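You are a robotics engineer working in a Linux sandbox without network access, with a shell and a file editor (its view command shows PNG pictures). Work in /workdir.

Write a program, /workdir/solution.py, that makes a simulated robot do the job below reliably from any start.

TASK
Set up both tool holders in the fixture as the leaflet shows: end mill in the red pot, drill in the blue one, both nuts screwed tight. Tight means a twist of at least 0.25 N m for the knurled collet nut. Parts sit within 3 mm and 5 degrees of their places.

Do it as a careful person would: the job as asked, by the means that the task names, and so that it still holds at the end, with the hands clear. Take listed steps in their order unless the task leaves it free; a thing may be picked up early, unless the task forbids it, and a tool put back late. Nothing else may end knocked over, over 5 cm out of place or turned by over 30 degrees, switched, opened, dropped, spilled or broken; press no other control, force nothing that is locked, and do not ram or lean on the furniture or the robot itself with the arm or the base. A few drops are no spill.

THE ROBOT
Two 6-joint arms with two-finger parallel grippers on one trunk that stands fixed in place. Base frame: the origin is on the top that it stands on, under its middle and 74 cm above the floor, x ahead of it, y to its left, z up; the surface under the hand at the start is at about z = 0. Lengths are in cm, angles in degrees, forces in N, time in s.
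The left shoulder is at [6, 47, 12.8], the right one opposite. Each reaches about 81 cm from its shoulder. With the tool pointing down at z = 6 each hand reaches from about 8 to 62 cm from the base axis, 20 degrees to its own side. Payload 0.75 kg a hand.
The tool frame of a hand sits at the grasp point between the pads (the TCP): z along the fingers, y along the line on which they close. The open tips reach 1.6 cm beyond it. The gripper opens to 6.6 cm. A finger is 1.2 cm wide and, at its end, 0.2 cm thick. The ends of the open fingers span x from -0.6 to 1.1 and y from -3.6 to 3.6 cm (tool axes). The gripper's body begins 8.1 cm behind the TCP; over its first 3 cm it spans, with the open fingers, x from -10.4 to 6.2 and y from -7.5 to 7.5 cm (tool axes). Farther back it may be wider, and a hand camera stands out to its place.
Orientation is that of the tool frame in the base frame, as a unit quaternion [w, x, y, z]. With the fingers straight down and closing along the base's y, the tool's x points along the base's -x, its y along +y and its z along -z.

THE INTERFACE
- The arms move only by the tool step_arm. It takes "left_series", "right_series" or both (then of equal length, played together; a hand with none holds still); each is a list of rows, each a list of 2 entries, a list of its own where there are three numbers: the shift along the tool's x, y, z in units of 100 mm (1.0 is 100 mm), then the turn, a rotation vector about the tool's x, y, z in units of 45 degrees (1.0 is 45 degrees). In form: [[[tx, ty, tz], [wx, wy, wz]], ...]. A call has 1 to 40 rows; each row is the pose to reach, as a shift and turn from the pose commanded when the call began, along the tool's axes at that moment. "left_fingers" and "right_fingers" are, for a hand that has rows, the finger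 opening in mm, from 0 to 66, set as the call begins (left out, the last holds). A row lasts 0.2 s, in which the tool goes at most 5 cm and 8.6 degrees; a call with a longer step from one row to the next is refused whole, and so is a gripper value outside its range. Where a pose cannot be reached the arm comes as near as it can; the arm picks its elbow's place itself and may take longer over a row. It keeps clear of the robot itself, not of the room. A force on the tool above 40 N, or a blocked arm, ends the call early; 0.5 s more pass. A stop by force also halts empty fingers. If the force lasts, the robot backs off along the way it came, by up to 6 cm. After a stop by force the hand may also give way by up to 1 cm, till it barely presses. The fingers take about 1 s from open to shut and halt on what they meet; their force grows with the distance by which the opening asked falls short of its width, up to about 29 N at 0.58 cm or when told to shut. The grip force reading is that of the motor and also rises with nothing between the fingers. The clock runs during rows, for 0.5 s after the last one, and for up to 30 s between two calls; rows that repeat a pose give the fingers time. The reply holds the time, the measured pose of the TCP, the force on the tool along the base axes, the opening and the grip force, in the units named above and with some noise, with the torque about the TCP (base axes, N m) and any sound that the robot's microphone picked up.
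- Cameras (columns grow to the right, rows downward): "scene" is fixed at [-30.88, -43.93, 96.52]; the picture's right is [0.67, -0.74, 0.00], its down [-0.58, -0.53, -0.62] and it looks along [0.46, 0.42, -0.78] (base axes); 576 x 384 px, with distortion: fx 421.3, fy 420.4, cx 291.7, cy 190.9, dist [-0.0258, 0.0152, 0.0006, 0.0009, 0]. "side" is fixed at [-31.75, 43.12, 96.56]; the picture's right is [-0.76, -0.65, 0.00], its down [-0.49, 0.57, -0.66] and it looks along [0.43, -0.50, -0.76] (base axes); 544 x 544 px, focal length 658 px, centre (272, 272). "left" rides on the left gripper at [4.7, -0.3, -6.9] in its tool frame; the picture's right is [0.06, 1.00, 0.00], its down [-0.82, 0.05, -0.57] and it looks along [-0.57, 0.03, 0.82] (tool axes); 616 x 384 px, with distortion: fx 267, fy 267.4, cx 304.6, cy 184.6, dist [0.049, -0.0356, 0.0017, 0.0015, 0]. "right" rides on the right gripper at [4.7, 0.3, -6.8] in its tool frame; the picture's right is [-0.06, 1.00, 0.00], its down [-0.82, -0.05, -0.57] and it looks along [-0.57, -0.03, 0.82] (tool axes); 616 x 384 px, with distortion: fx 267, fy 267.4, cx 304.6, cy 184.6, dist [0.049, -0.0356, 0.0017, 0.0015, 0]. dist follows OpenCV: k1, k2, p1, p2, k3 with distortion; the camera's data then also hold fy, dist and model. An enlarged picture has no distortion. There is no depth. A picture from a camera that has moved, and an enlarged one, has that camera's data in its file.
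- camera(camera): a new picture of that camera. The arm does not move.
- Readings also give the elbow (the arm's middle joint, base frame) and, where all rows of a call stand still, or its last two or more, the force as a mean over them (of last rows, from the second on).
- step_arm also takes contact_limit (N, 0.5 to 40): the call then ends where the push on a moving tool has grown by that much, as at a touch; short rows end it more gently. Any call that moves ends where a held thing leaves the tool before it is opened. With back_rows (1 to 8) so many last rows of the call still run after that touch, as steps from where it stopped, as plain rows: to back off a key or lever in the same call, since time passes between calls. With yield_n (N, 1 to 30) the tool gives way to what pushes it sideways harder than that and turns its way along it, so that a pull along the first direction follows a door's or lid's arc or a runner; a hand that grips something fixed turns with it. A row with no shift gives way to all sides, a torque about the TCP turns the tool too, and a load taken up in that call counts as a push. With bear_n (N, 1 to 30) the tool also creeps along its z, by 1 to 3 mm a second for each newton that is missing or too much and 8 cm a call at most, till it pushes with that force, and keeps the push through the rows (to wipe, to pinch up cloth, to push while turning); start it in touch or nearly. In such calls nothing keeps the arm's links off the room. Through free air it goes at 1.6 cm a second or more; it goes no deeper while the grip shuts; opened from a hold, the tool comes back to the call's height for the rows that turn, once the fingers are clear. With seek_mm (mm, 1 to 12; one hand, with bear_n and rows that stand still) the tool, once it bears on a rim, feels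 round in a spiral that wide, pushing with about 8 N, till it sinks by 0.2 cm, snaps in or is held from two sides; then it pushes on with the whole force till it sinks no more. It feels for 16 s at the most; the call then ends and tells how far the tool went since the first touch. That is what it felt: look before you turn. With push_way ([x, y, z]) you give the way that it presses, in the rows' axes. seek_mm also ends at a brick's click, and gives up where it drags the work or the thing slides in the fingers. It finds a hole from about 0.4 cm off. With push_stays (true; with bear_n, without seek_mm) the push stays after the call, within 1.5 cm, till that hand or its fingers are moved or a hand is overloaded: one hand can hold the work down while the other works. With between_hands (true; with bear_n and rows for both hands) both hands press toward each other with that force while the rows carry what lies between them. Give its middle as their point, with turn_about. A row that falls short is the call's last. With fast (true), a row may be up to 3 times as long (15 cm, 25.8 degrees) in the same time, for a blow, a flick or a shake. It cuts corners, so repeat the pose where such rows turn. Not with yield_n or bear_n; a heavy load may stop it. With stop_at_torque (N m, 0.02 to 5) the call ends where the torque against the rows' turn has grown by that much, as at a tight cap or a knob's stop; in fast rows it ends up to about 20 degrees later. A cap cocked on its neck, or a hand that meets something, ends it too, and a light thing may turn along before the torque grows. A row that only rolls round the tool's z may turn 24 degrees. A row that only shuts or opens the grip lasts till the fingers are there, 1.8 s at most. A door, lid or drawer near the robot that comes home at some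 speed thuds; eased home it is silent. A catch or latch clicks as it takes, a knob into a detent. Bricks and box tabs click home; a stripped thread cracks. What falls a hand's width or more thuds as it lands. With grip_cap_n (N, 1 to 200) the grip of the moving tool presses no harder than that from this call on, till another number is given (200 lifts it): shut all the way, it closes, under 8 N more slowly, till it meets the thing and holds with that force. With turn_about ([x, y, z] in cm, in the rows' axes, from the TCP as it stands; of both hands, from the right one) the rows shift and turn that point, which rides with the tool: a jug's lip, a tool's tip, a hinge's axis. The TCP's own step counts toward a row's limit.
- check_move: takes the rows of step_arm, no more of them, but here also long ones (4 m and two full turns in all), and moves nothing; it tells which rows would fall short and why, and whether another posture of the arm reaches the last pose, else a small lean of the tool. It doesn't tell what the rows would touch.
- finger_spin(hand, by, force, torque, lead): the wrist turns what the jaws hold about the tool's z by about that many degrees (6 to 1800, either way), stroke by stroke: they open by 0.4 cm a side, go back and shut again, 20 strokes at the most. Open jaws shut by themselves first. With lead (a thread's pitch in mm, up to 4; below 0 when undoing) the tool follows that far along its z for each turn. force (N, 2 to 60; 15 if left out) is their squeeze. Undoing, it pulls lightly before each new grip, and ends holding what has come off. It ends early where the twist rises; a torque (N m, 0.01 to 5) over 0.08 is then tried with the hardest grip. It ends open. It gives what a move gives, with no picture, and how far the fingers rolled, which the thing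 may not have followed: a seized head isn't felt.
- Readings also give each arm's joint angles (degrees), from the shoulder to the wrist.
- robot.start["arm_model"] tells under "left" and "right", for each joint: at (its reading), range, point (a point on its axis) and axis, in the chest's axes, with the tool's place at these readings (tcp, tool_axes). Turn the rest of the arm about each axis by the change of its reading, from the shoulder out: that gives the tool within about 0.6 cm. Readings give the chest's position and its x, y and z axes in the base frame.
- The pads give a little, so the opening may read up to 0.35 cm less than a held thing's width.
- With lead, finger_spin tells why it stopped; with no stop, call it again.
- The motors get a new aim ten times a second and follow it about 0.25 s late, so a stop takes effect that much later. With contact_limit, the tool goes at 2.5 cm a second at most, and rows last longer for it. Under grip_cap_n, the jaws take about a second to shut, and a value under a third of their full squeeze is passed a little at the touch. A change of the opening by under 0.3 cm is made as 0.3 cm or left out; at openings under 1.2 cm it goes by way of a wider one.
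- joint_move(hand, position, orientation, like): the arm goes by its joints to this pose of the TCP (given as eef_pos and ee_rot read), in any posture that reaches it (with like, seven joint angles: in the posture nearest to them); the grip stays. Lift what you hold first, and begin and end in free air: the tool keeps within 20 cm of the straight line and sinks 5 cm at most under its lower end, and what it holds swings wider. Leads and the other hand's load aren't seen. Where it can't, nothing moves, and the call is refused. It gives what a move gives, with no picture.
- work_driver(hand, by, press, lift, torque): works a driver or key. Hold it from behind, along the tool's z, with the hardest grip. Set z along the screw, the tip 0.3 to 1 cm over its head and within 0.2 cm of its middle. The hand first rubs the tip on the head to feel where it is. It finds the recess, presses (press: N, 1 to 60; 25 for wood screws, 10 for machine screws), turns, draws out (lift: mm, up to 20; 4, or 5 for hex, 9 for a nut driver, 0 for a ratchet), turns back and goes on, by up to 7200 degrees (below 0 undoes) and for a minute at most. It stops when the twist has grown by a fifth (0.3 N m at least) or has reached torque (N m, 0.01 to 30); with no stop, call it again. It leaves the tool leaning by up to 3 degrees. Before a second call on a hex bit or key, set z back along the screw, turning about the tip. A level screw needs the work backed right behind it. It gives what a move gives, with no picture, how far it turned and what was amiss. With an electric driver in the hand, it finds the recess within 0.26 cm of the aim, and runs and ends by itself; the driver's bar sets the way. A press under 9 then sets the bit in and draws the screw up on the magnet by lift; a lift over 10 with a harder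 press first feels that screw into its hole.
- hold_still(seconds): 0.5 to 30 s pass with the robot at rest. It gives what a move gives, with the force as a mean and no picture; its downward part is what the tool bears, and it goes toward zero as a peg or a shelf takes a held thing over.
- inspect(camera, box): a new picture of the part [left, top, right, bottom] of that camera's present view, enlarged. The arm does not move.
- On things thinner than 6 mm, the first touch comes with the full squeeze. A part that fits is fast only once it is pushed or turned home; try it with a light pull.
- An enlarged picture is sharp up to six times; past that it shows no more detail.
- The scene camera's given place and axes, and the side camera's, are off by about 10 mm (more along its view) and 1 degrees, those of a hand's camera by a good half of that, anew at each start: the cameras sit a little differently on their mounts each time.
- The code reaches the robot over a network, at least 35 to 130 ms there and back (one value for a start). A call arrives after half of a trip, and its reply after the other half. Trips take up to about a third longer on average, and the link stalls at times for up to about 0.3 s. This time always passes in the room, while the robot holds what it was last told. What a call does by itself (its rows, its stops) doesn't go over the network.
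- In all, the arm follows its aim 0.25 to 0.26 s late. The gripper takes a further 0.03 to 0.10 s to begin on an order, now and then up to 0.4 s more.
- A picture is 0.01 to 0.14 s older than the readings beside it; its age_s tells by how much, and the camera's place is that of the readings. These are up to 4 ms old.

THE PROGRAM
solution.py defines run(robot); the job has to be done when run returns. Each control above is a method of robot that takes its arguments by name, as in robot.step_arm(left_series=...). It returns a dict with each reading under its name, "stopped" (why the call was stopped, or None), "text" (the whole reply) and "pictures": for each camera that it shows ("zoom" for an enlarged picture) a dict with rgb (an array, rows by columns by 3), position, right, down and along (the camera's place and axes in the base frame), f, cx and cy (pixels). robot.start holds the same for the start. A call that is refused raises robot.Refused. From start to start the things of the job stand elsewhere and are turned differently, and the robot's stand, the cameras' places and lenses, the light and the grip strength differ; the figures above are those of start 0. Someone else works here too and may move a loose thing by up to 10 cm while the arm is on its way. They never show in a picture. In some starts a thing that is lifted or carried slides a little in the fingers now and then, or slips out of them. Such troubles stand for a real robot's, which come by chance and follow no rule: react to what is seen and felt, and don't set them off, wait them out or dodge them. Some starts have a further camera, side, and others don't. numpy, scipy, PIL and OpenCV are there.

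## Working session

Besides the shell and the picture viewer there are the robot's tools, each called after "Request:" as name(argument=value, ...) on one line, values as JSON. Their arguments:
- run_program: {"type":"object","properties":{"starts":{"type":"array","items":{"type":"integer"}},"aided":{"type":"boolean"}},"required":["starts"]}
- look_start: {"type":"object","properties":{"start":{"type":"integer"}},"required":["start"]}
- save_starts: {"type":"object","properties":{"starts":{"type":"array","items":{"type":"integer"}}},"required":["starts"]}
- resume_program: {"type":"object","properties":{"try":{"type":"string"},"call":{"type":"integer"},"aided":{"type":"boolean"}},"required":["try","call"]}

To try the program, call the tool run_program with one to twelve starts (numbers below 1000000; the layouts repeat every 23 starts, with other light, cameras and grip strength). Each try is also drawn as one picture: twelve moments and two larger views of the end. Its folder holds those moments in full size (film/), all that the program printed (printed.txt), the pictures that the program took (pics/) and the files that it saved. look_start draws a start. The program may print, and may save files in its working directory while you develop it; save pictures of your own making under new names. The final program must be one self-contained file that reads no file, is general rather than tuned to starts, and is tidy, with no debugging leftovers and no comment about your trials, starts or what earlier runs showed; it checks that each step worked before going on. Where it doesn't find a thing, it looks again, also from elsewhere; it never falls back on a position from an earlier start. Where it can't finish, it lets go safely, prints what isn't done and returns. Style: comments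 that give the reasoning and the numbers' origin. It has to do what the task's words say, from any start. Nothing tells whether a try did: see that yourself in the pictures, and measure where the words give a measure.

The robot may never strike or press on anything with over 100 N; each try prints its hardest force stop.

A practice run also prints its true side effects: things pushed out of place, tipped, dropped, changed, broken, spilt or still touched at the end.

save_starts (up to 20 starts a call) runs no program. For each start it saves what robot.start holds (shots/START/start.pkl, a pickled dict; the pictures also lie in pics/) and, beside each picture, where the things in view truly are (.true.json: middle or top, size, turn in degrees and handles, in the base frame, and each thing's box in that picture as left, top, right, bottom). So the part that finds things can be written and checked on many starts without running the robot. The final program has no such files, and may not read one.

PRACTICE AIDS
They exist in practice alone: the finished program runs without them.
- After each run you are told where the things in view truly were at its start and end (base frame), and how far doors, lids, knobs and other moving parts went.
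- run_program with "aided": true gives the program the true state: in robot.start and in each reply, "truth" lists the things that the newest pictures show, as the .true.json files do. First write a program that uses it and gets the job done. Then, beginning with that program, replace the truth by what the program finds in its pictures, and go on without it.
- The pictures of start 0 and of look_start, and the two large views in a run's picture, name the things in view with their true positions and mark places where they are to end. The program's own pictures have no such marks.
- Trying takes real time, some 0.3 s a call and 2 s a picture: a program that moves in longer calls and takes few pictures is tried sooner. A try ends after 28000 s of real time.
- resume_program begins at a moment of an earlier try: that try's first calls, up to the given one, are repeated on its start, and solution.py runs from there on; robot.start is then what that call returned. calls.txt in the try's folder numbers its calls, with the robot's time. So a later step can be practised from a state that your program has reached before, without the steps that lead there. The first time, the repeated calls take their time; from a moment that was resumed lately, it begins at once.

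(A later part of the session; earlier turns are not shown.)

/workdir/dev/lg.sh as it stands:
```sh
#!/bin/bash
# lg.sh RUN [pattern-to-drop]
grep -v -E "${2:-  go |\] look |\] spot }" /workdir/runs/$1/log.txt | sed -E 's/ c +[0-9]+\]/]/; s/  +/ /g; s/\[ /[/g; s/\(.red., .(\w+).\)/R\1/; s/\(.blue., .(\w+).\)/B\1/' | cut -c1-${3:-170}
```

```bash
cd /workdir; dev/lg.sh 021_start13 "  go |\] spot |\] look |fingers|settle|TRIAL" 150 | grep -vE "lower -?(0|1)\.[0-9]+ short -?0.[0-2]" | sed 's/ fix .*//; s/ tcp.*//' | head -50; echo; dev/lg.sh 022_start13 "  go |\] spot |\] look |fingers" 190 | grep -vE "^\S+ \S+ (measure|confirm|choose)" | head -50
```

```text
[82 198.9] inspect Bholder True [0.01 0.15 2.72] tilt 0.7 yaw -25 (0.68, 469, 0.1) ag 0.10 TRUE foot 2.8 off 0.1 tilt 0 yaw -25
[108 238.2] inspect Rholder True [-0.11 -0.08 2.65] tilt 0.4 yaw -51 (0.74, 464, 0.08) ag 0.05 TRUE foot 2.8 off 0.3 tilt 0 yaw -51
[138 286.7] inspect Bholder True [-0.1 0.02 1.77] tilt 0.4 yaw -0 (0.72, 445, 0.07) ag 0.05 TRUE foot 1.9 off 0.2 tilt 0 yaw 0
[158 324.5] inspect Bholder True [-0.02 -0.08 2.66] tilt 0.3 yaw 88 (0.66, 479, 0.07) ag 0.06 TRUE foot 2.8 off 0.3 tilt 0 yaw 88
[175 361.5] inspect Rholder True [-0.06 -0.01 1.75] tilt 0.5 yaw -1 (0.79, 456, 0.04) ag 0.13 TRUE foot 1.9 off 0.2 tilt 0 yaw -1
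[199 407.0] inspect Rholder True [0.13 0.12 2.65] tilt 0.4 yaw 26 (0.67, 459, 0.35) ag 0.10 TRUE foot 2.8 off 0.2 tilt 0 yaw 26
[225 450.8] inspect Bholder True [-0.05 -0.01 1.78] tilt 0.3 yaw -0 (0.73, 445, 0.06) ag 0.08 TRUE foot 1.9 off 0.2 tilt 0 yaw -1
[240 480.6] inspect Bholder True [-0.11 0.08 2.7 ] tilt 0.5 yaw -48 (0.68, 465, 0.12) ag 0.11 TRUE foot 2.8 off 0.2 tilt 0 yaw -48
[270 526.1] inspect Rholder True [-0.06 0. 1.82] tilt 0.6 yaw -1 (0.73, 441, 0.24) ag 0.05 TRUE foot 1.9 off 0.2 tilt 0 yaw -1
[291 571.8] inspect Rholder True [0.07 0.18 2.67] tilt 0.1 yaw 24 (0.72, 466, 0.07) ag 0.12 TRUE foot 2.8 off 0.0 tilt 0 yaw 24
[302 591.2] lower 0.48 short -0.48
[320 616.8] inspect Bholder True [-0.03 0.08 1.86] tilt 0.8 yaw 1 (0.71, 446, 0.27) ag 0.04 TRUE foot 1.9 off 0.3 tilt 0 yaw 0
[337 649.1] inspect Bholder True [-0.29 -0.06 2.71] tilt 1.2 yaw -36 (0.66, 461, 0.16) ag 0.08 TRUE foot 2.8 off 0.4 tilt 0 yaw -37
[354 679.1] inspect Rholder True [-0.06 0.03 1.79] tilt 0.5 yaw -1 (0.78, 456, 0.14) ag 0.09 TRUE foot 1.9 off 0.2 tilt 0 yaw 0
[371 710.7] inspect Rholder True [0.07 -0.13 2.68] tilt 0.4 yaw -21 (0.71, 463, 0.09) ag 0.14 TRUE foot 2.8 off 0.3 tilt 0 yaw -21
[379 726.2] lower 0.50 short -0.40
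[392 747.0] inspect Bholder True [-0.05 0.01 1.79] tilt 0.3 yaw 0 (0.72, 447, 0.14) ag 0.05 TRUE foot 1.9 off 0.3 tilt 0 yaw 0
[409 786.8] inspect Bholder True [-0.02 -0.11 2.68] tilt 0.1 yaw 18 (0.68, 485, 0.16) ag 0.09 TRUE foot 2.8 off 0.3 tilt 0 yaw 19
[440 830.1] inspect Bholder True [-0.01 0.02 1.8 ] tilt 0.4 yaw -1 (0.76, 442, 0.18) ag 0.07 TRUE foot 1.9 off 0.2 tilt 0 yaw -1

[211 471.5] settle 0.06 miss [0.02 0.03 0.1 ] n 1
[216 479.6] settle 0.22 miss [0.12 0.19 -0.15] n 0
[217 482.3] lower 1.45 short 0.01 tcp [13.12 -8.53 23.38] F [2.2, 12.5, 4.6]
[234 499.0] settle 0.06 miss [-0.03 -0.02 -1.05] n 10
[235 502.0] lower 2.75 short 0.84 tcp [13.53 -8.24 22.66] F [2.5, 11.3, 15.2]
[235 502.0] PRINT the drill did not go in
[244 511.1] settle 0.02 miss [-0. 0.01 -0.13] n 0
[245 513.3] lower 1.43 short -0.00 tcp [13.53 -7.68 23.45] F [3.6, 13.7, 5.4]
[251 519.1] settle 0.04 miss [-0.02 0.03 -0.19] n 1
[252 521.4] lower 1.89 short 0.96 tcp [13.36 -7.82 22.66] F [2.6, 11.3, 12.1]
[252 521.4] PRINT the drill did not go in
[255 524.2] PRINT there is no room to put the drill down
[258 528.3] PRINT there is no room to put the drill down
[261 532.3] PRINT there is no room to put the drill down
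[263 534.6] PRINT there is no room to put the drill down
[265 537.3] PRINT there is no room to put the drill down
[267 539.5] PRINT there is no room to put the drill down
[269 541.8] PRINT there is no room to put the drill down
[271 544.1] PRINT there is no room to put the drill down
[273 546.4] PRINT there is no room to put the drill down
[275 548.7] PRINT there is no room to put the drill down
[276 554.0] !! step_arm None ['heard: thud, thud, thud']
[279 558.0] settle 0.13 miss [0.01 0.12 0.08] n 1
[284 566.5] settle 0.11 miss [-0.08 0.07 -0.19] n 0
[285 569.4] lower 1.49 short -0.20 tcp [14.44 -0.89 23.4 ] F [4.7, 16.6, 5.0]
[298 582.6] settle 0.13 miss [-0.11 -0.07 0.11] n 10
[298 582.6] PRINT the end mill cannot be lined up
[303 587.6] settle 0.14 miss [0.02 0.14 -0.1 ] n 0
[304 590.0] lower 1.40 short 0.09 tcp [14.64 -0.55 23.89] F [4.9, 17.6, 5.6]
[317 603.4] settle 0.09 miss [-0. -0.09 0.14] n 10
[318 606.2] lower 1.56 short 0.04 tcp [13.72 0.17 21.49] F [4.3, 17.1, 6.3]
[319 608.6] lower 3.14 short 0.10 tcp [13.66 0.12 18.45] F [2.2, 17.1, 3.3]
[326 621.5] inspect Rcutter True [-0.01 -0.21 11.64] tilt 0.9 yaw 5 (0.72, 100, 0.08) ag 0.43 TRUE foot 11.3 off 0.3 tilt 0 yaw -82 fix [13.0, -4.1] -90.0
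[326 621.5] CHECKPOINT nut call 326
[330 630.5] settle 0.11 miss [0.03 -0.11 -0. ] n 1
[335 638.1] settle 0.12 miss [0.1 0.06 -0.02] n 0
[336 642.7] lower 5.52 short -0.14 tcp [13.1 -8.44 17.49] F [0.3, 2.5, 3.9]
[344 650.6] settle 0.03 miss [0. -0. 0.68] n 7
[345 652.2] lower 0.32 short -0.02 tcp [13.17 -8.52 16.63] F [0.7, 4.3, 14.0]
[352 663.1] inspect Bnut True [0.03 -0.05 14.53] tilt 0.6 yaw 1 (0.72, 369, 0.06) ag 0.51 TRUE foot 14.5 off 0.3 tilt 0 yaw 20 fix [13.0, -4.1] -90.0
[355 671.5] settle 0.08 miss [-0.02 -0.04 0.17] n 0
[356 746.3] spin 535.0 5 None tcp [13.28 -8.73 16.35] roll 154 w 6.6
[357 814.7] spin 285.0 4 None tcp [13.37 -8.79 14.71] roll 144 w 6.6
[358 884.9] spin 292.0 4 None tcp [13.24 -8.36 13.92] roll 155 w 6.6
[359 951.8] spin 337.0 7 None tcp [13.14 -8.68 13.81] roll 152 w 5.8
[360 1043.9] !! finger_spin the grip shut on nothing []
[360 1043.9] spin 183.0 5 the grip shut on nothing tcp [13.28 -7.95 12.66] roll 151 w 3.96
[365 1051.8] inspect Bnut True [0.66 0.67 14.36] tilt 0.5 yaw -4 (0.36, 345, 0.26) ag 0.77 TRUE foot 14.6 off 0.9 tilt 4 yaw -4 fix [13.5, -4.5] -93.0
[368 1060.7] settle 0.13 miss [0.02 -0.03 -0.3 ] n 0
[373 1068.4] PRINT the fixture is not to be seen where it was
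```

```bash
cd /workdir; ls; ls src dev runs; wc -l src/*
```

```text
build.py
dev
exp
mont.py
pics
runs
shots
solution.py
src
start0
v
dev:
data.py
ed.py
fake.py
hooks.py
hooks2.py
lead.py
lg.sh
nud.py
scenes.py
shape.py
sol.py
t0.py
t1.py
t10.py
t11.py
t12.py
t13.py
t14.py
t15.py
t16.py
t17.py
t18.py
t19.py
t2.py
t20.py
t21.py
t3.py
t4.py
t5.py
t6.py
t7.py
t8.py
t9.py
things_010_start0.pkl
things_010_start11.pkl
things_010_start14.pkl
things_010_start15.pkl
things_010_start19.pkl
things_010_start3.pkl
things_010_start4.pkl
things_010_start6.pkl
things_010_start7.pkl
things_010_start8.pkl
util.py
x_all.py
x_hold.py
x_survey.py
x_turn.py
x_zoom.py

runs:
002_start0
003_start0
004_start2
005_start0
005_start2
005_start7
006_start17
007_start0
007_start7
008_start0
008_start11
008_start7
009_start0
009_start7
010_start0
010_start11
010_start14
010_start15
010_start16
010_start19
010_start2
010_start3
010_start4
010_start6
010_start7
010_start8
011_start11
011_start14
011_start3
012_start1
012_start10
012_start12
012_start13
012_start15
012_start16
012_start18
012_start2
012_start5
012_start6
012_start8
012_start9
013_start1
013_start6
013_start7
014_start1
014_start11
014_start14
014_start3
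014_start6
014_start9
015_start1
015_start11
015_start13
015_start16
015_start3
015_start6
016_start13
017_start13
018_start13
019_start13
020_start13
021_start13
022_start13

src:
00_head.py
10_geom.py
20_solids.py
25_shapes.py
30_vision.py
40_arm.py
50_bench.py
60_hands.py
70_job.py
    18 src/00_head.py
    70 src/10_geom.py
   221 src/20_solids.py
   122 src/25_shapes.py
   277 src/30_vision.py
   365 src/40_arm.py
   397 src/50_bench.py
   313 src/60_hands.py
   201 src/70_job.py
  1984 total
```

```bash
cd /workdir; cat src/00_head.py src/10_geom.py src/20_solids.py
```

```text
"""Set up two tool holders in the tightening fixture, in the order of the leaflet.

Lengths are in cm and angles in radians unless a name or comment says otherwise. A pose is a
4x4 matrix. The world frame is the robot's base frame, with the table top at z = 0.
"""
from collections import namedtuple
from contextlib import suppress
from functools import cached_property, lru_cache
from itertools import product

import cv2
import numpy as np
from scipy.spatial import ConvexHull
from scipy.spatial.transform import Rotation

DEG = np.pi / 180
X, Y, Z = np.eye(3)
RNG = np.random.default_rng(0)
# ---------------------------------------------------------------------------------------------
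# Poses. All of these take stacks of arguments as well as single ones.
# ---------------------------------------------------------------------------------------------

def unit(v):
    return v / (np.linalg.norm(v, axis=-1, keepdims=True) + 1e-12)


def pose(shift=(0, 0, 0), turn=(0, 0, 0)):
    """The pose with this origin and this rotation vector."""
    shift, turn = np.broadcast_arrays(np.asarray(shift, float), np.asarray(turn, float))
    T = np.zeros(shift.shape[:-1] + (4, 4))
    R = Rotation.from_rotvec(turn.reshape(-1, 3).copy()).as_matrix()
    T[..., :3, :3] = R.reshape(shift.shape + (3,))
    T[..., :3, 3] = shift
    T[..., 3, 3] = 1
    return T


def spin(axis, angle):
    return pose(turn=np.multiply.outer(angle, axis))


def twist(x):
    """The pose for six numbers: a shift and a rotation vector."""
    return pose(x[..., :3], x[..., 3:])


def untwist(T):
    turn = Rotation.from_matrix(T[..., :3, :3].reshape(-1, 3, 3)).as_rotvec()
    return np.concatenate([T[..., :3, 3], turn.reshape(T.shape[:-2] + (3,))], -1)


def inverse(T):
    out = T.copy()
    out[..., :3, :3] = np.swapaxes(T[..., :3, :3], -1, -2)
    out[..., :3, 3:] = -out[..., :3, :3] @ T[..., :3, 3:]
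    return out


def rotate(T, vectors):
    return np.asarray(vectors, float) @ np.swapaxes(T[..., :3, :3], -1, -2)


def place(T, points):
    """Points, given in the frame T, in the frame that T is given in."""
    points = np.asarray(points, float)
    return rotate(T, points) + (T[..., None, :3, 3] if points.ndim > 1 else T[..., :3, 3])


def aligning(a, b):
    """The smallest turn that takes direction a to direction b."""
    axis = np.cross(a, b)
    return pose(turn=unit(axis) * np.arctan2(np.linalg.norm(axis), a @ b))


def angle_between(a, b):
    return np.arccos(np.clip((unit(a) * unit(b)).sum(-1), -1, 1))


def heading(v):
    return np.arctan2(v[..., 1], v[..., 0])


def wrap(angle, period=2 * np.pi):
    return (angle + period / 2) % period - period / 2


def grid(*axes):
    return np.stack(np.meshgrid(*axes, indexing='ij'), -1).reshape(-1, len(axes))
# ---------------------------------------------------------------------------------------------
# Solids. One description serves to predict pictures, to fit edges and to keep clear.
# ---------------------------------------------------------------------------------------------

# How each surface looks next to the table top, which cancels a camera's gain and colour cast:
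# mean and spread of log(red/green), log(blue/green) and log brightness, less the table's.
PAINTS = {
    'table': ((0.00, 0.00, -0.05), (0.04, 0.03, 0.28)),
    'steel': ((0.24, 0.09, 0.30), (0.05, 0.04, 0.45)),
    'mirror': ((0.22, 0.05, -0.05), (0.10, 0.07, 0.35)),  # upright steel, showing what is below
    'black': ((0.24, 0.11, -0.75), (0.06, 0.05, 0.38)),
    'cream': ((0.31, -0.05, 0.35), (0.03, 0.03, 0.35)),
    'red': ((1.05, -0.02, -0.55), (0.35, 0.08, 0.38)),
    'blue': ((-0.20, 0.55, -0.50), (0.26, 0.20, 0.35)),
    'gold': ((0.37, -0.50, -0.10), (0.10, 0.22, 0.30)),
    'violet': ((0.28, 0.16, -0.40), (0.06, 0.07, 0.33)),
    # The last three may show any colour in places: the leaflet has pictures of the parts on it.
    'paper': ((0.27, 0.06, 0.40), (0.03, 0.03, 0.35)),
    'bore': ((0.26, 0.07, -0.50), (0.06, 0.10, 0.60)),
    'other': ((0.22, 0.08, -0.20), (0.15, 0.15, 0.80)),
}
PAINT = {name: i for i, name in enumerate(PAINTS)}


def line_points(a, b, step):
    """Rows of point and direction along a straight edge."""
    count = int(np.clip(np.linalg.norm(b - a) / step, 1, 30))
    along = (np.arange(count)[:, None] + 0.5) / count
    return np.c_[a + along * (b - a), np.tile(unit(b - a), (count, 1))]


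class Hull:
    """The convex hull of some corners."""
    cone = (0, 0, 1e3, 0)

    def __init__(self, paint, corners):
        self.paint = paint
        self.corners = np.array(corners, float)
        self.planes = np.unique(ConvexHull(self.corners).equations.round(6), axis=0)

    def creases(self, step):
        on = np.abs(self.corners @ self.planes[:, :3].T + self.planes[:, 3]) < 1e-3
        return [line_points(self.corners[i], self.corners[j], step)
                for i in range(len(on)) for j in range(i) if (on[i] & on[j]).sum() > 1]

    def limbs(self, eye, step):
        return []


def block(paint, xs, ys, zs):
    return Hull(paint, grid(xs, ys, zs))


class Drum:
    """An upright cone or cylinder from (z, radius) low to high, perhaps cut off by a plane."""

    def __init__(self, paint, low, high, x=0.0, y=0.0, cut=None, rims=(True, True)):
        self.paint, self.ends, self.rims = paint, (low, high), rims
        slope = (high[1] - low[1]) / (high[0] - low[0])
        self.cone = (x, y, low[1] - slope * low[0], slope)
        self.planes = np.array([(0, 0, -1, low[0]), (0, 0, 1, -high[0])] + ([cut] if cut else []))
        self.corners = np.vstack([grid((x - r, x + r), (y - r, y + r), (z,)) for z, r in self.ends])

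    def rim(self, end, angles):
        z, r = self.ends[end]
        c, s = np.cos(angles), np.sin(angles)
        return np.c_[self.cone[0] + r * c, self.cone[1] + r * s, 0 * c + z, -s, c, 0 * c]

    def uncut(self, rows):
        return rows[(rows[:, :3] @ self.planes[:, :3].T + self.planes[:, 3] < 1e-6).all(1)]

    def creases(self, step):
        counts = [max(int(2 * np.pi * r / step), 8) for z, r in self.ends]
        rows = [self.uncut(self.rim(end, np.arange(n) * 2 * np.pi / n))
                for end, n in enumerate(counts) if self.rims[end]]
        if len(self.planes) > 2 and rows:
            cut = self.planes[2]
            angles = heading(cut) + np.arccos(-cut[3] / self.ends[0][1]) * np.array([1, -1])
            (a, b), (c, d) = self.rim(0, angles)[:, :3], self.rim(1, angles)[:, :3]
            rows += [line_points(*ends, step / 2) for ends in ((a, b), (c, d), (a, c), (b, d))]
        return rows

    def limbs(self, eye, step):
        """The two lines where rays from the eye graze the mantle."""
        x, y, radius, slope = self.cone
        off = eye - (x, y, 0)
        cosine = (radius + slope * eye[2]) / (np.hypot(off[0], off[1]) + 1e-9)
        if abs(cosine) >= 1 or self.ends[1][0] - self.ends[0][0] < step / 2:
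            return []
        angles = heading(off) + np.arccos(cosine) * np.array([1, -1])
        return [self.uncut(line_points(a[:3], b[:3], step))
                for a, b in zip(self.rim(0, angles), self.rim(1, angles))]


def lathe(paint, profile, **more):
    """Drums along a profile of (z, radius) corners."""
    return [Drum(paint, a, b, rims=(i == 0 or profile[i - 1][0] == a[0], True), **more)
            for i, (a, b) in enumerate(zip(profile, profile[1:])) if b[0] > a[0]]


def mouth(paint, z, radius, **more):
    """The opening of a bore, which for the eye is a disc on the face."""
    return Drum(paint, (z - 0.004, radius), (z + 0.004, radius), rims=(False, True), **more)


def sphere_points(count):
    i = np.arange(count) + 0.5
    z, angle = 1 - 2 * i / count, i * np.pi * (3 - 5 ** 0.5)
    return np.c_[np.sqrt(1 - z * z) * np.cos(angle), np.sqrt(1 - z * z) * np.sin(angle), z]


BEARINGS = sphere_points(160)  # 16 degrees apart: a solid looks much the same within that.


class Solid:
    """A union of convex pieces; step is the spacing of the points along its edges."""

    def __init__(self, pieces, step=0.5):
        self.pieces, self.step = pieces, step
        sides = max(len(p.planes) for p in pieces)
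        planes = np.array([np.resize(p.planes, (sides, 4)) for p in pieces])
        self.normals = planes[..., :3].transpose(1, 2, 0)
        self.offsets = planes[..., 3].T[:, None]
        self.cones = np.array([p.cone for p in pieces], float).T
        self.paints = np.array([PAINT[p.paint] for p in pieces])
        corners = np.vstack([p.corners for p in pieces])
        self.low, self.high = corners.min(0), corners.max(0)
        self.middle = (self.low + self.high) / 2
        self.radius = np.linalg.norm(self.high - self.middle)

    def gap(self, points):
        """Distance from the surface, below 0 inside; it errs on the small side off corners."""
        gaps = np.linalg.norm(points - np.clip(points, self.low, self.high), axis=-1)
        near = gaps < 4
        P = points[near]
        x, y, radius, slope = self.cones
        mantle = np.hypot(P[:, :1] - x, P[:, 1:2] - y) - radius - slope * P[:, 2:]
        faces = (P @ self.normals + self.offsets).max(0)
        exact = np.maximum(faces, mantle / np.hypot(1, slope)).min(1)
        gaps[near] = np.where(gaps[near] > 0, np.maximum(exact, gaps[near]), exact)
        return gaps

    def cast(self, eye, rays, shrink=0.0):
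        """Distance to the first hit along each unit ray (inf for none), and the paint there."""
        depth, paint = np.full(len(rays), np.inf), np.zeros(len(rays), int)
        off = self.middle - eye
        near = off @ off - np.maximum(rays @ off, 0) ** 2 < self.radius ** 2
        D = rays[near]
        rate = D @ self.normals + 1e-12
        t = -((eye @ self.normals)[:, None] + self.offsets + shrink) / rate
        enter = np.where(rate < 0, t, -np.inf).max(0)
        leave = np.where(rate > 0, t, np.inf).min(0)
        x, y, radius, slope = self.cones
        x, y, radius = eye[0] - x, eye[1] - y, radius + slope * eye[2] - shrink
        widen = slope * D[:, 2:]
        a = D[:, :1] ** 2 + D[:, 1:2] ** 2 - widen ** 2 + 1e-12
        b = x * D[:, :1] + y * D[:, 1:2] - radius * widen
        square = b * b - a * (x * x + y * y - radius ** 2)
        root = np.sqrt(np.maximum(square, 0))
        enter = np.maximum(enter, np.where((a > 0) | (widen > 0), (-b - root) / a, -np.inf))
        leave = np.minimum(leave, np.where((a > 0) | (widen < 0), (-b + root) / a, np.inf))
        enter[(enter >= leave) | (leave < 0)] = np.inf
        depth[near], paint[near] = enter.min(1), self.paints[enter.argmin(1)]
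        return depth, paint

    @cached_property
    def creases(self):
        return np.vstack([rows for p in self.pieces for rows in p.creases(self.step)])

    def hides(self, eye, points):
        reach = np.linalg.norm(points - eye, axis=1)
        return self.cast(eye, unit(points - eye), shrink=0.012)[0] < reach

    def outline(self, eye):
        """Rows of point and direction on the edges that are seen from the eye."""
        limbs = [rows for p in self.pieces for rows in p.limbs(eye, self.step)]
        rows = np.vstack([self.creases] + limbs)
        return rows[~self.hides(eye, rows[:, :3])]

    @cached_property
    def glimpses(self):
        """From each bearing: 64 surface points, their paints, 64 edge rows and the area shown."""
        out = []
        for bearing in BEARINGS:
            eye = self.middle + bearing * max(20, 3 * self.radius)
            side = unit(np.cross(bearing, Z if abs(bearing[2]) < 0.99 else X))
            axes = np.array([side, np.cross(bearing, side)])
            spread = (grid(*zip(self.low, self.high)) - self.middle) @ axes.T
            size = spread.max(0) * 1.1
            rays = unit(self.middle + (grid(*[np.linspace(-1, 1, 24)] * 2) * size) @ axes - eye)
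            depth, paint = self.cast(eye, rays)
            hit = np.flatnonzero(depth < np.inf)
            pick = np.resize(RNG.permutation(hit), 64)
            edges = self.outline(eye)
            out.append((eye + rays[pick] * depth[pick, None], paint[pick],
                        edges[np.resize(RNG.permutation(len(edges)), 64)],
                        size.prod() * len(hit)))
        points, paints, edges, area = map(np.array, zip(*out))
        return points, paints, edges, area / area.mean()


class Thing:
    """A solid at a pose in the world. berth is the extra room that the arms must leave it."""

    def __init__(self, solid, T=np.eye(4), berth=0.0):
        self.solid, self.T, self.berth = solid, T, berth

    @property
    def middle(self):
        return place(self.T, self.solid.middle)

    def gap(self, points):
        return self.solid.gap(place(inverse(self.T), points))

    def cast(self, eye, rays):
        back = inverse(self.T)
        return self.solid.cast(place(back, eye), rotate(back, rays))

    def hides(self, eye, points):
        back = inverse(self.T)
        return self.solid.hides(place(back, eye), place(back, points))
```

```bash
cd /workdir; cat src/25_shapes.py src/30_vision.py
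```

```text
# ---------------------------------------------------------------------------------------------
# The things of the job. Sizes were measured by fitting these solids to close-up pictures.
# A turned part has its z along its axis, with z = 0 at the end that goes down.
# ---------------------------------------------------------------------------------------------

POT_X = {'red': -4.5, 'blue': 4.5}


def make_fixture():
    """A plate with a label, and two pots, each with a coloured band and two keys along x."""
    pieces = [block('black', (-9.98, 9.98), (-5.5, 5.5), (0.34, 1.47)),
              block('paper', (-3.23, 3.23), (-5.07, -3.73), (1.466, 1.474))]
    for colour, x in POT_X.items():
        pieces += [Drum('mirror', (1.47, 3.1), (5.45, 3.1), x),
                   Drum(colour, (5.45, 3.1), (8.25, 3.1), x, rims=(False, True)),
                   Drum('steel', (8.25, 3.1), (8.95, 3.1), x, rims=(False, True)),
                   mouth('bore', 8.95, 1.6, x=x)]
        pieces += [block('black', (x + s * 1.8, x + s * 2.85), (-0.71, 0.71), (8.95, 9.9))
                   for s in (1, -1)]
    return Solid(pieces, 0.6)


def make_holder():
    """Pull stud, 7:24 taper, grooved flange with two slots along x, and threaded nose."""
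    pieces = lathe('black', [(0, 0.22), (0.33, 0.55), (0.55, 0.55), (0.75, 0.35), (1.86, 0.35),
                             (1.86, 0.74), (2.4, 0.74)])
    pieces += [Drum('steel', (2.4, 0.88), (7.23, 1.6)),
               Drum('black', (7.23, 1.6), (9.21, 1.6), rims=(False, False))]
    for cut in ((0, 1, 0, 0.8), (0, -1, 0, 0.8)):
        pieces += [Drum('black', (7.23, 2.3), (8.0, 2.3), cut=cut),
                   Drum('black', (8.0, 1.95), (8.71, 1.95), cut=cut, rims=(False, False)),
                   Drum('black', (8.71, 2.3), (9.21, 2.3), cut=cut)]
    pieces += lathe('steel', [(9.21, 1.6), (11.45, 1.6), (12.9, 1.58)])
    return Solid(pieces + [mouth('bore', 12.9, 1.28)], 0.3)


def make_collet(colour, hole):
    """An 8 degree cone, a coloured band and a chamfered face."""
    return Solid([Drum('mirror', (0, 0.95), (2.24, 1.26), rims=(True, False)),
                  Drum(colour, (2.24, 1.265), (3.16, 1.265)),
                  Drum('steel', (3.16, 1.26), (3.4, 1.0), rims=(False, True)),
                  mouth('bore', 3.4, hole + 0.12), mouth('bore', 0, hole)], 0.15)


def make_cutter(paint, radius, length):
    """A plain shank and coated flutes, whose notched end has no clean rim."""
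    return Solid([Drum('mirror', (0, radius), (4.3, radius)),
                  Drum(paint, (4.3, radius), (length, radius), rims=(False, False))], 0.15)


def make_nut():
    return Solid(lathe('black', [(0, 2.06), (1.93, 2.06), (2.4, 1.8)])
                 + [mouth('bore', 2.4, 0.956), mouth('bore', 0, 1.6)], 0.2)


def make_stand():
    pieces = [block('cream', (-4.52, 4.52), (-8.54, 8.54), (0.2, 1.17))]
    for y in (4.22, -4.22):
        pieces += [Drum('cream', (1.17, 2.3), (8.62, 2.3), y=y), mouth('bore', 8.62, 1.64, y=y)]
    return Solid(pieces, 0.6)


def make_board():
    return Solid([block('cream', (-6.76, 6.76), (-9.51, 9.51), (0.3, 2.05))], 0.6)


def make_leaflet():
    """A card that faces -y and leans on a prop."""
    def sheet(*ends):
        return Hull('paper', [(x, y + d, z) for x in (-21.1, 21.1) for y, z in ends for d in (0, 0.2)])

    return Solid([sheet((-9.3, 0), (5.4, 26.6)), sheet((10.8, 0), (0.5, 17.4))], 1.5)


FIXTURE, HOLDER, NUT = make_fixture(), make_holder(), make_nut()
STAND, BOARD, LEAFLET = make_stand(), make_board(), make_leaflet()
COLLETS = {'red': make_collet('red', 0.6), 'blue': make_collet('blue', 0.4)}
CUTTERS = {'red': make_cutter('violet', 0.6, 8.3), 'blue': make_cutter('gold', 0.4, 8.2)}

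# Where the board holds each kind of part. Its two ends look alike, so both are listed.
BOARD_PLACES = {'collet': grid((-3.5, 3.5), (-6.2, 6.2), (0.8,)), 'nut': grid((-3.5, 3.5), (0,), (2.08,)),
                'cutter': grid((-3.5, 3.5), (-6.8, 6.8), (0.8,))}

TABLE = Thing(Solid([block('table', (-22, 58), (-65, 58), (-5, 0))]))
# What is fixed round the robot, as seen by the fixed cameras and rounded outward: the two walls
# and the lamp on the left one, the mast between the arms, and the arms' own feet. The robot
# refuses to come within about a centimetre of its own parts.
ROOM = [Thing(Solid([block('other', (-60, 70), (56.5, 70), (0, 100))])),
        Thing(Solid([block('other', (56.5, 70), (-100, 70), (0, 100))])),
        Thing(Solid([block('other', (-14, 0), (50, 58), (40, 100))])),
        Thing(Solid([block('other', (-20, -1), (-9, 9), (58, 78))])),
        Thing(Solid([Drum('other', (0, 4.7), (5, 4.7)), Drum('other', (5, 4.2), (11, 3.2))]), berth=0.4),
        Thing(Solid([Hull('other', np.vstack([grid((-3.2, 1.8), (-2.3, 2.3), (9,)),
                                              grid((-19, -13), (-3, 3), (57,))]))]), berth=0.9)]
ROOM += [Thing(solid, pose((6, y, 0)), berth) for y in (47, -47) for solid, berth in (
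    (Solid([Drum('other', (0, 10.3), (1, 10.3)), block('other', (-21, -6), (-5.5, 5.5), (0, 5.5))]), 0.0),
    (Solid([Drum('other', (1, 6.5), (10, 6.5))]), 1.0))]


def finger_corners(back):
    """Cross-section of the +y finger, that far behind its tip, for a shut gripper."""
    return grid((-0.1 - 0.364 * back, 0.9 + 0.196 * back), (0.101 * back, 0.169 + 0.445 * back), (1.6 - back,))


def make_fingers(opening):
    corners = np.vstack([finger_corners(0), finger_corners(8)]) + (0, opening / 2, 0)
    flare = grid((-1, 2.3), (0.6, 5.5), (-3.6, -6)) + (0, opening / 2, 0)
    return Solid([Hull('black', c * (1, s, 1)) for s in (1, -1) for c in (corners, flare)])


class FingerEdges:
    """The finger edges that the hand's camera sees sharply, for finding where the camera sits."""
    middle = np.zeros(3)

    def __init__(self, opening):
        tip = finger_corners(0)
        lines = [(tip[0], tip[2]), (tip[0], finger_corners(5)[0]), (tip[3], finger_corners(2.5)[3])]
        self.rows = np.vstack([line_points(*((np.array(ends) + (0, opening / 2, 0)) * (1, s, 1)), 0.15)
                               for ends in lines for s in (1, -1)])

    def outline(self, eye):
        return self.rows
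# ---------------------------------------------------------------------------------------------
# Seeing: colours say roughly where a solid is, edges say exactly where.
# ---------------------------------------------------------------------------------------------

def colour_features(rgb):
    """log(red/green), log(blue/green) and log brightness, at half size to calm the grain."""
    log = np.log(cv2.pyrDown(rgb.astype(np.float32)) + 4)
    return np.dstack([log[..., 0] - log[..., 1], log[..., 2] - log[..., 1], log.mean(-1)])


def table_colour(features, otherwise):
    """Features of the green table top, if a twentieth of the picture shows it."""
    green = (features[..., 0] < -0.14) & (features[..., 1] < 0.1) & (features[..., 2] > 3.6)
    return np.median(features[green], 0) if green.mean() > 0.05 else otherwise


class View:
    """A picture from a hand's camera, made free of distortion."""

    def __init__(self, picture, arm):
        self.arm, self.q, self.opening, self.load = arm, arm.q, arm.opening, arm.load
        self.f, self.centre = picture['f'], np.array([picture['cx'], picture['cy']])
        self.rgb = np.ascontiguousarray(picture['rgb'])
        if picture.get('dist') is not None:
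            lens, ideal = [np.array([[self.f, 0, self.centre[0]], [0, fy, self.centre[1]], [0, 0, 1]])
                           for fy in (picture['fy'], self.f)]
            self.rgb = cv2.undistort(self.rgb, lens, np.array(picture['dist'], float), None, ideal)
        self.smooth = cv2.GaussianBlur(self.rgb.astype(np.float32), (0, 0), 0.8)
        self.size = np.array(self.rgb.shape[1::-1])
        # An edge has to stand well clear of this camera's grain (grey levels per pixel).
        slope = np.linalg.norm(self.smooth[:, 2:] - self.smooth[:, :-2], axis=2) / 2
        self.faint = max(2.0, 3 * np.median(slope))
        self.place()

    def place(self):
        """Take the camera's pose from the arm's present calibration."""
        self.tool = self.arm.tool_at(self.q, self.load)
        self.T = self.tool @ self.arm.mount
        self.eye = self.T[:3, 3]

    def project(self, points):
        """Pixels of points given in the camera's frame."""
        return self.f * points[..., :2] / np.maximum(points[..., 2:], 1e-3) + self.centre

    def cells(self, points):
        """Row and column of points in the half-size maps, and which lie in the picture."""
        uv = self.project(points)
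        inside = ((uv > 3) & (uv < self.size - 4)).all(-1)
        cell = (np.where(inside[..., None], uv, 0) / 2 + 0.5).astype(int)
        return cell[..., 1], cell[..., 0], inside

    @cached_property
    def rays(self):
        vu = grid(np.arange(0, self.size[1], 2), np.arange(0, self.size[0], 2))
        return unit(np.c_[(vu[:, ::-1] - self.centre) / self.f, np.ones(len(vu))])

    def as_map(self, values):
        return values.reshape((self.size[::-1] + 1) // 2)

    @cached_property
    def cover(self):
        """Distance to the hand's own fingers in each cell, their outline widened by 4 px."""
        mount = self.arm.mount
        depth = make_fingers(self.opening).cast(mount[:3, 3], rotate(mount, self.rays))[0]
        return cv2.erode(self.as_map(np.minimum(depth, 1e3)).astype(np.float32), np.ones((5, 5)))

    def shows(self, points):
        """Which points (camera frame) are in the picture and not behind a finger."""
        row, column, inside = self.cells(points)
        return inside & (np.linalg.norm(points, axis=-1) < self.cover[row, column])

    @cached_property
    def likeness(self):
        """Log likelihood of each paint in each cell; a twentieth of the cells may be anything."""
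        features = colour_features(self.rgb)
        features -= table_colour(features, self.arm.table_colour)
        maps = np.array([np.exp(-0.5 * (((features - mean) / spread) ** 2).sum(-1)) / np.prod(spread)
                         for mean, spread in PAINTS.values()])
        return np.log(maps + 0.05 * maps[PAINT['other']] + 0.05).astype(np.float32)

    def expect(self, known):
        """Work out how much better each paint explains each cell than the known things do."""
        rays = rotate(self.T, self.rays)
        depth, paint = np.full(len(rays), 1e3), np.full(len(rays), PAINT['other'])
        for thing in known:
            hit, colour = thing.cast(self.eye, rays)
            paint = np.where(hit < depth, colour, paint)
            depth = np.minimum(hit, depth)
        paint = self.as_map(paint)
        # A cell is explained by what is expected within one cell of it, or, 3 less well, by
        # anything at all.
        anything = self.likeness.max(0)
        explained = anything - 3
        for index in np.unique(paint):
            near = cv2.dilate((paint == index).astype(np.uint8), np.ones((3, 3))) > 0
            like = self.likeness[index] if index < PAINT['paper'] else anything - 0.7
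            explained = np.where(near, np.maximum(explained, like), explained)
        self.evidence = np.clip(self.likeness - explained, -3, 3) / 3
        self.depth = np.minimum(self.as_map(depth) + 0.2, self.cover)

    @cached_property
    def edge_distance(self):
        """For 8 edge directions, the distance in px from each cell to the nearest such edge."""
        gx, gy = (cv2.Sobel(self.smooth, cv2.CV_32F, *order) / 8 for order in ((1, 0), (0, 1)))
        channel = (gx * gx + gy * gy).argmax(-1)[..., None]
        gx, gy = (np.take_along_axis(g, channel, -1)[..., 0] for g in (gx, gy))
        edge = cv2.Canny((gx * 40).astype(np.int16), (gy * 40).astype(np.int16),
                         25 * self.faint, 50 * self.faint, L2gradient=True) > 0
        sector = np.arctan2(gx, -gy) / np.pi * 8
        masks = [~(edge & (np.abs(wrap(sector - k, 8)) < 0.85)) for k in range(8)]
        return np.array([cv2.distanceTransform(mask.astype(np.uint8), cv2.DIST_L2, 3)
                         for mask in masks]).clip(0, 30).astype(np.float16)

    def glimpse(self, solid, local):
        """For poses in the camera's frame: the colour evidence at the solid's 64 points, which
        of these show, their paints, its 64 edge rows, and the area that it turns to the camera."""
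        bearing = ((inverse(local)[:, :3, 3] - solid.middle) @ BEARINGS.T).argmax(1)
        points, paints, edges, area = (part[bearing] for part in solid.glimpses)
        points = place(local, points)
        row, column, seen = self.cells(points)
        seen &= np.linalg.norm(points, axis=-1) < self.depth[row, column]
        return self.evidence[paints, row, column] * seen, seen, paints, edges, area

    def rate(self, solid, poses, reach=None):
        """How well the solid fits here at each pose, from -1 to 1: by colour, and by edges
        within reach px if that is given. What is hidden or out of the picture counts 0."""
        local = inverse(self.T) @ poses
        evidence, _, _, edges, area = self.glimpse(solid, local)
        score = evidence.mean(1) * area
        if reach is None:
            return score
        points = place(local, edges[..., :3])
        row, column, seen = self.cells(points)
        seen &= np.linalg.norm(points, axis=-1) < self.depth[row, column] + 0.2
        uv = self.project(points)
        along = self.project(points + 0.01 * rotate(local, edges[..., 3:])) - uv
        sector = np.round(heading(along) / np.pi * 8).astype(int) % 8
        uv = np.where(seen[..., None], uv + 0.5, 0).astype(int)
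        near = 1 - np.minimum(self.edge_distance[sector, uv[..., 1], uv[..., 0]] / reach, 1)
        return (score + 2 * ((near - 0.25) * seen).mean(1)) / 2

    def edge_offsets(self, uv, normals, reach):
        """Distance along each normal to the likeliest edge within reach px, nan for none."""
        steps = np.arange(-reach - 1, reach + 1.01, 0.5)
        lines = uv[:, None] + normals[:, None] * steps[:, None]
        aside = normals[:, None, ::-1] * (1.5, -1.5)
        profile = sum(cv2.remap(self.smooth, (lines + k * aside).astype(np.float32), None,
                                cv2.INTER_LINEAR, borderMode=cv2.BORDER_REPLICATE)
                      for k in (-1, 0, 1)) / 3
        slope = np.linalg.norm(profile[:, 2:] - profile[:, :-2], axis=2)
        before, here, after = slope[:, :-2], slope[:, 1:-1], slope[:, 2:]
        peak = (here >= before) & (here > after) & (here > self.faint)
        merit = peak * np.minimum(here, 20) * np.exp(-0.5 * (steps[2:-2] / (0.6 * reach)) ** 2)
        best = np.arange(len(uv)), merit.argmax(1)
        bend = np.minimum(before + after - 2 * here, -1e-6)[best]
        offset = steps[2:-2][best[1]] + 0.25 * (before - after)[best] / bend
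        return np.where(merit[best] > 0, offset, np.nan)

    def edge_errors(self, solid, T, others, reach):
        """For the solid's visible edge points: px to the picture's edges, and how these change
        with a twist of the solid about its middle, along the world's axes."""
        rows = solid.outline(place(inverse(T), self.eye))
        world = place(T, rows[:, :3])
        local = place(inverse(self.T), world)
        seen = self.shows(local) if others is not None else self.cells(local)[2]
        for thing in others or ():
            seen[seen] = ~thing.hides(self.eye, world[seen])
        if not seen.any():
            return np.zeros(0), np.zeros((0, 6))
        world, local = world[seen], local[seen]
        uv = self.project(local)
        along = unit(self.project(local + 0.01 * rotate(inverse(self.T) @ T, rows[seen, 3:])) - uv)
        normals = along[:, ::-1] * (1, -1)
        slope = np.c_[normals, -(normals * local[:, :2]).sum(1) / local[:, 2]] * self.f / local[:, 2:]
        slope = rotate(self.T, slope)
        lever = world - place(T, solid.middle)
        return self.edge_offsets(uv, normals, reach), np.c_[slope, np.cross(lever, slope)]


def nudged(solid, T, x):
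    """The pose T after the twists x about the solid's middle, along the world's axes."""
    middle = pose(place(T, solid.middle))
    return middle @ twist(x) @ inverse(middle) @ T


def rate(solid, poses, views, reach=None):
    return sum(view.rate(solid, poses, reach) for view in views)


def agreement(solid, T, views, mark):
    """The mean evidence for the paint mark (or for all) where the solid at T would show it.
    Near views count for far more, as small patches blur into their surroundings from afar."""
    evidence, seen, paints = np.array(
        [view.glimpse(solid, inverse(view.T) @ T[None])[:3] for view in views]).swapaxes(0, 1)
    distances = np.linalg.norm([view.eye - place(T, solid.middle) for view in views], axis=1)
    marked = seen * (30 / np.maximum(distances, 15)[:, None, None]) ** 4
    if mark is not None:
        marked *= paints == PAINT[mark]
    return (evidence * marked).sum() / (marked.sum() + 1)


def freedom(solid, T, frame, sizes):
    """A spread for the solid at T, from the sizes of its twists about another frame's axes."""
    axes = frame[:3, :3]
    lever = place(T, solid.middle) - frame[:3, 3]
    return np.block([[axes, np.cross(axes.T, lever).T], [np.zeros((3, 3)), axes]]) * sizes


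def polish(solid, poses, views, spread):
    """The best pose near the given ones, by random trials that close in on it round by round."""
    for reach, scale, keep in ((10, 1, 12), (7, 0.5, 8), (5, 0.25, 5), (4, 0.12, 3), (3, 0.06, 1)):
        parents = poses[RNG.integers(len(poses), size=400)]
        steps = RNG.normal(size=(400, 6)) @ spread.T * scale
        poses = np.concatenate([poses, nudged(solid, parents, steps)])
        scores = rate(solid, poses, views, reach)
        poses = poses[np.argsort(-scores)[:keep]]
    return poses[0], scores.max()


class Fit:
    """A solid's pose fitted to edges. The columns of spread are twists that it may be off by.

    support is the share of its visible edge points that lie within a pixel of a picture's edge,
    count their number, and weight the inverse covariance of the twist that the edges give."""

    def __init__(self, solid, guess, views, others, spread, reaches=(5, 4, 3, 2, 2)):
        prior = np.linalg.inv(spread @ spread.T)
        self.T, moved = guess, np.zeros(6)
        for reach in reaches:
            errors, slopes = map(np.concatenate, zip(
                *[view.edge_errors(solid, self.T, others, reach) for view in views]))
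            found = np.isfinite(errors)
            errors, slopes, step = errors[found], slopes[found], np.zeros(6)
            for _ in range(4):
                # Cauchy weights, as some matches are wrong. Neighbours err alike, so one point
                # is trusted to 1 px only, though it is found to about a quarter of that.
                trust = 1 / (1 + ((errors - slopes @ step) / (0.25 * reach)) ** 2)
                self.weight = slopes.T @ (trust[:, None] * slopes)
                step = np.linalg.solve(self.weight + prior, slopes.T @ (trust * errors) - prior @ moved)
            self.T, moved = nudged(solid, self.T, step), moved + step
        self.count = len(found)
        self.support = (np.abs(errors - slopes @ step) < 1).sum() / max(self.count, 1)


def resting(solid, heights, tilts=(0,), yaws=1):
    """Poses with the solid's middle over the origin at these heights, leaning by these degrees."""
    height, tilt, yaw = grid(heights, tilts, np.arange(yaws) * 2 * np.pi / yaws).T
    return pose(np.outer(height, Z)) @ spin(Z, yaw) @ spin(Y, tilt * DEG) @ pose(-solid.middle)


def search(solid, rests, spots, views, spread, count=3):
    """The best few poses for a solid, trying each rest at each spot (x, y).

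    Spots where the pictures show nothing new in the solid's colours are passed over."""
    paints = np.unique(solid.paints[solid.paints != PAINT['other']])
    heights = place(rests, solid.middle)[:, 2].round(1)
    novelty = [cv2.blur(view.evidence[paints].max(0), (3, 3)) for view in views]
    poses = []
    for height in np.unique(heights):
        points, hope = np.c_[spots, np.full(len(spots), height)], 0
        for view, novel in zip(views, novelty):
            local = place(inverse(view.T), points)
            row, column, seen = view.cells(local)
            seen &= np.linalg.norm(local, axis=1) < view.depth[row, column] + solid.radius / 3
            hope = hope + novel[row, column] * seen
        best = np.argsort(-hope)[:min((hope > 0).sum(), 4000 // (heights == height).sum())]
        poses.append((pose(points[best] * (1, 1, 0))[:, None] @ rests[heights == height]).reshape(-1, 4, 4))
    poses = np.concatenate(poses)
    if not len(poses):
        return []
    scores, middles, found = rate(solid, poses, views), place(poses, solid.middle), []
    while len(found) < count and len(poses):
        near = np.linalg.norm(middles - middles[scores.argmax()], axis=1) < 0.4 * solid.radius
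        T, score = polish(solid, poses[near][np.argsort(-scores[near])[:8]], views, spread)
        found.append((score, T))
        poses, scores, middles = poses[~near], scores[~near], middles[~near]
    return [T for _, T in sorted(found, key=lambda item: -item[0])]
```

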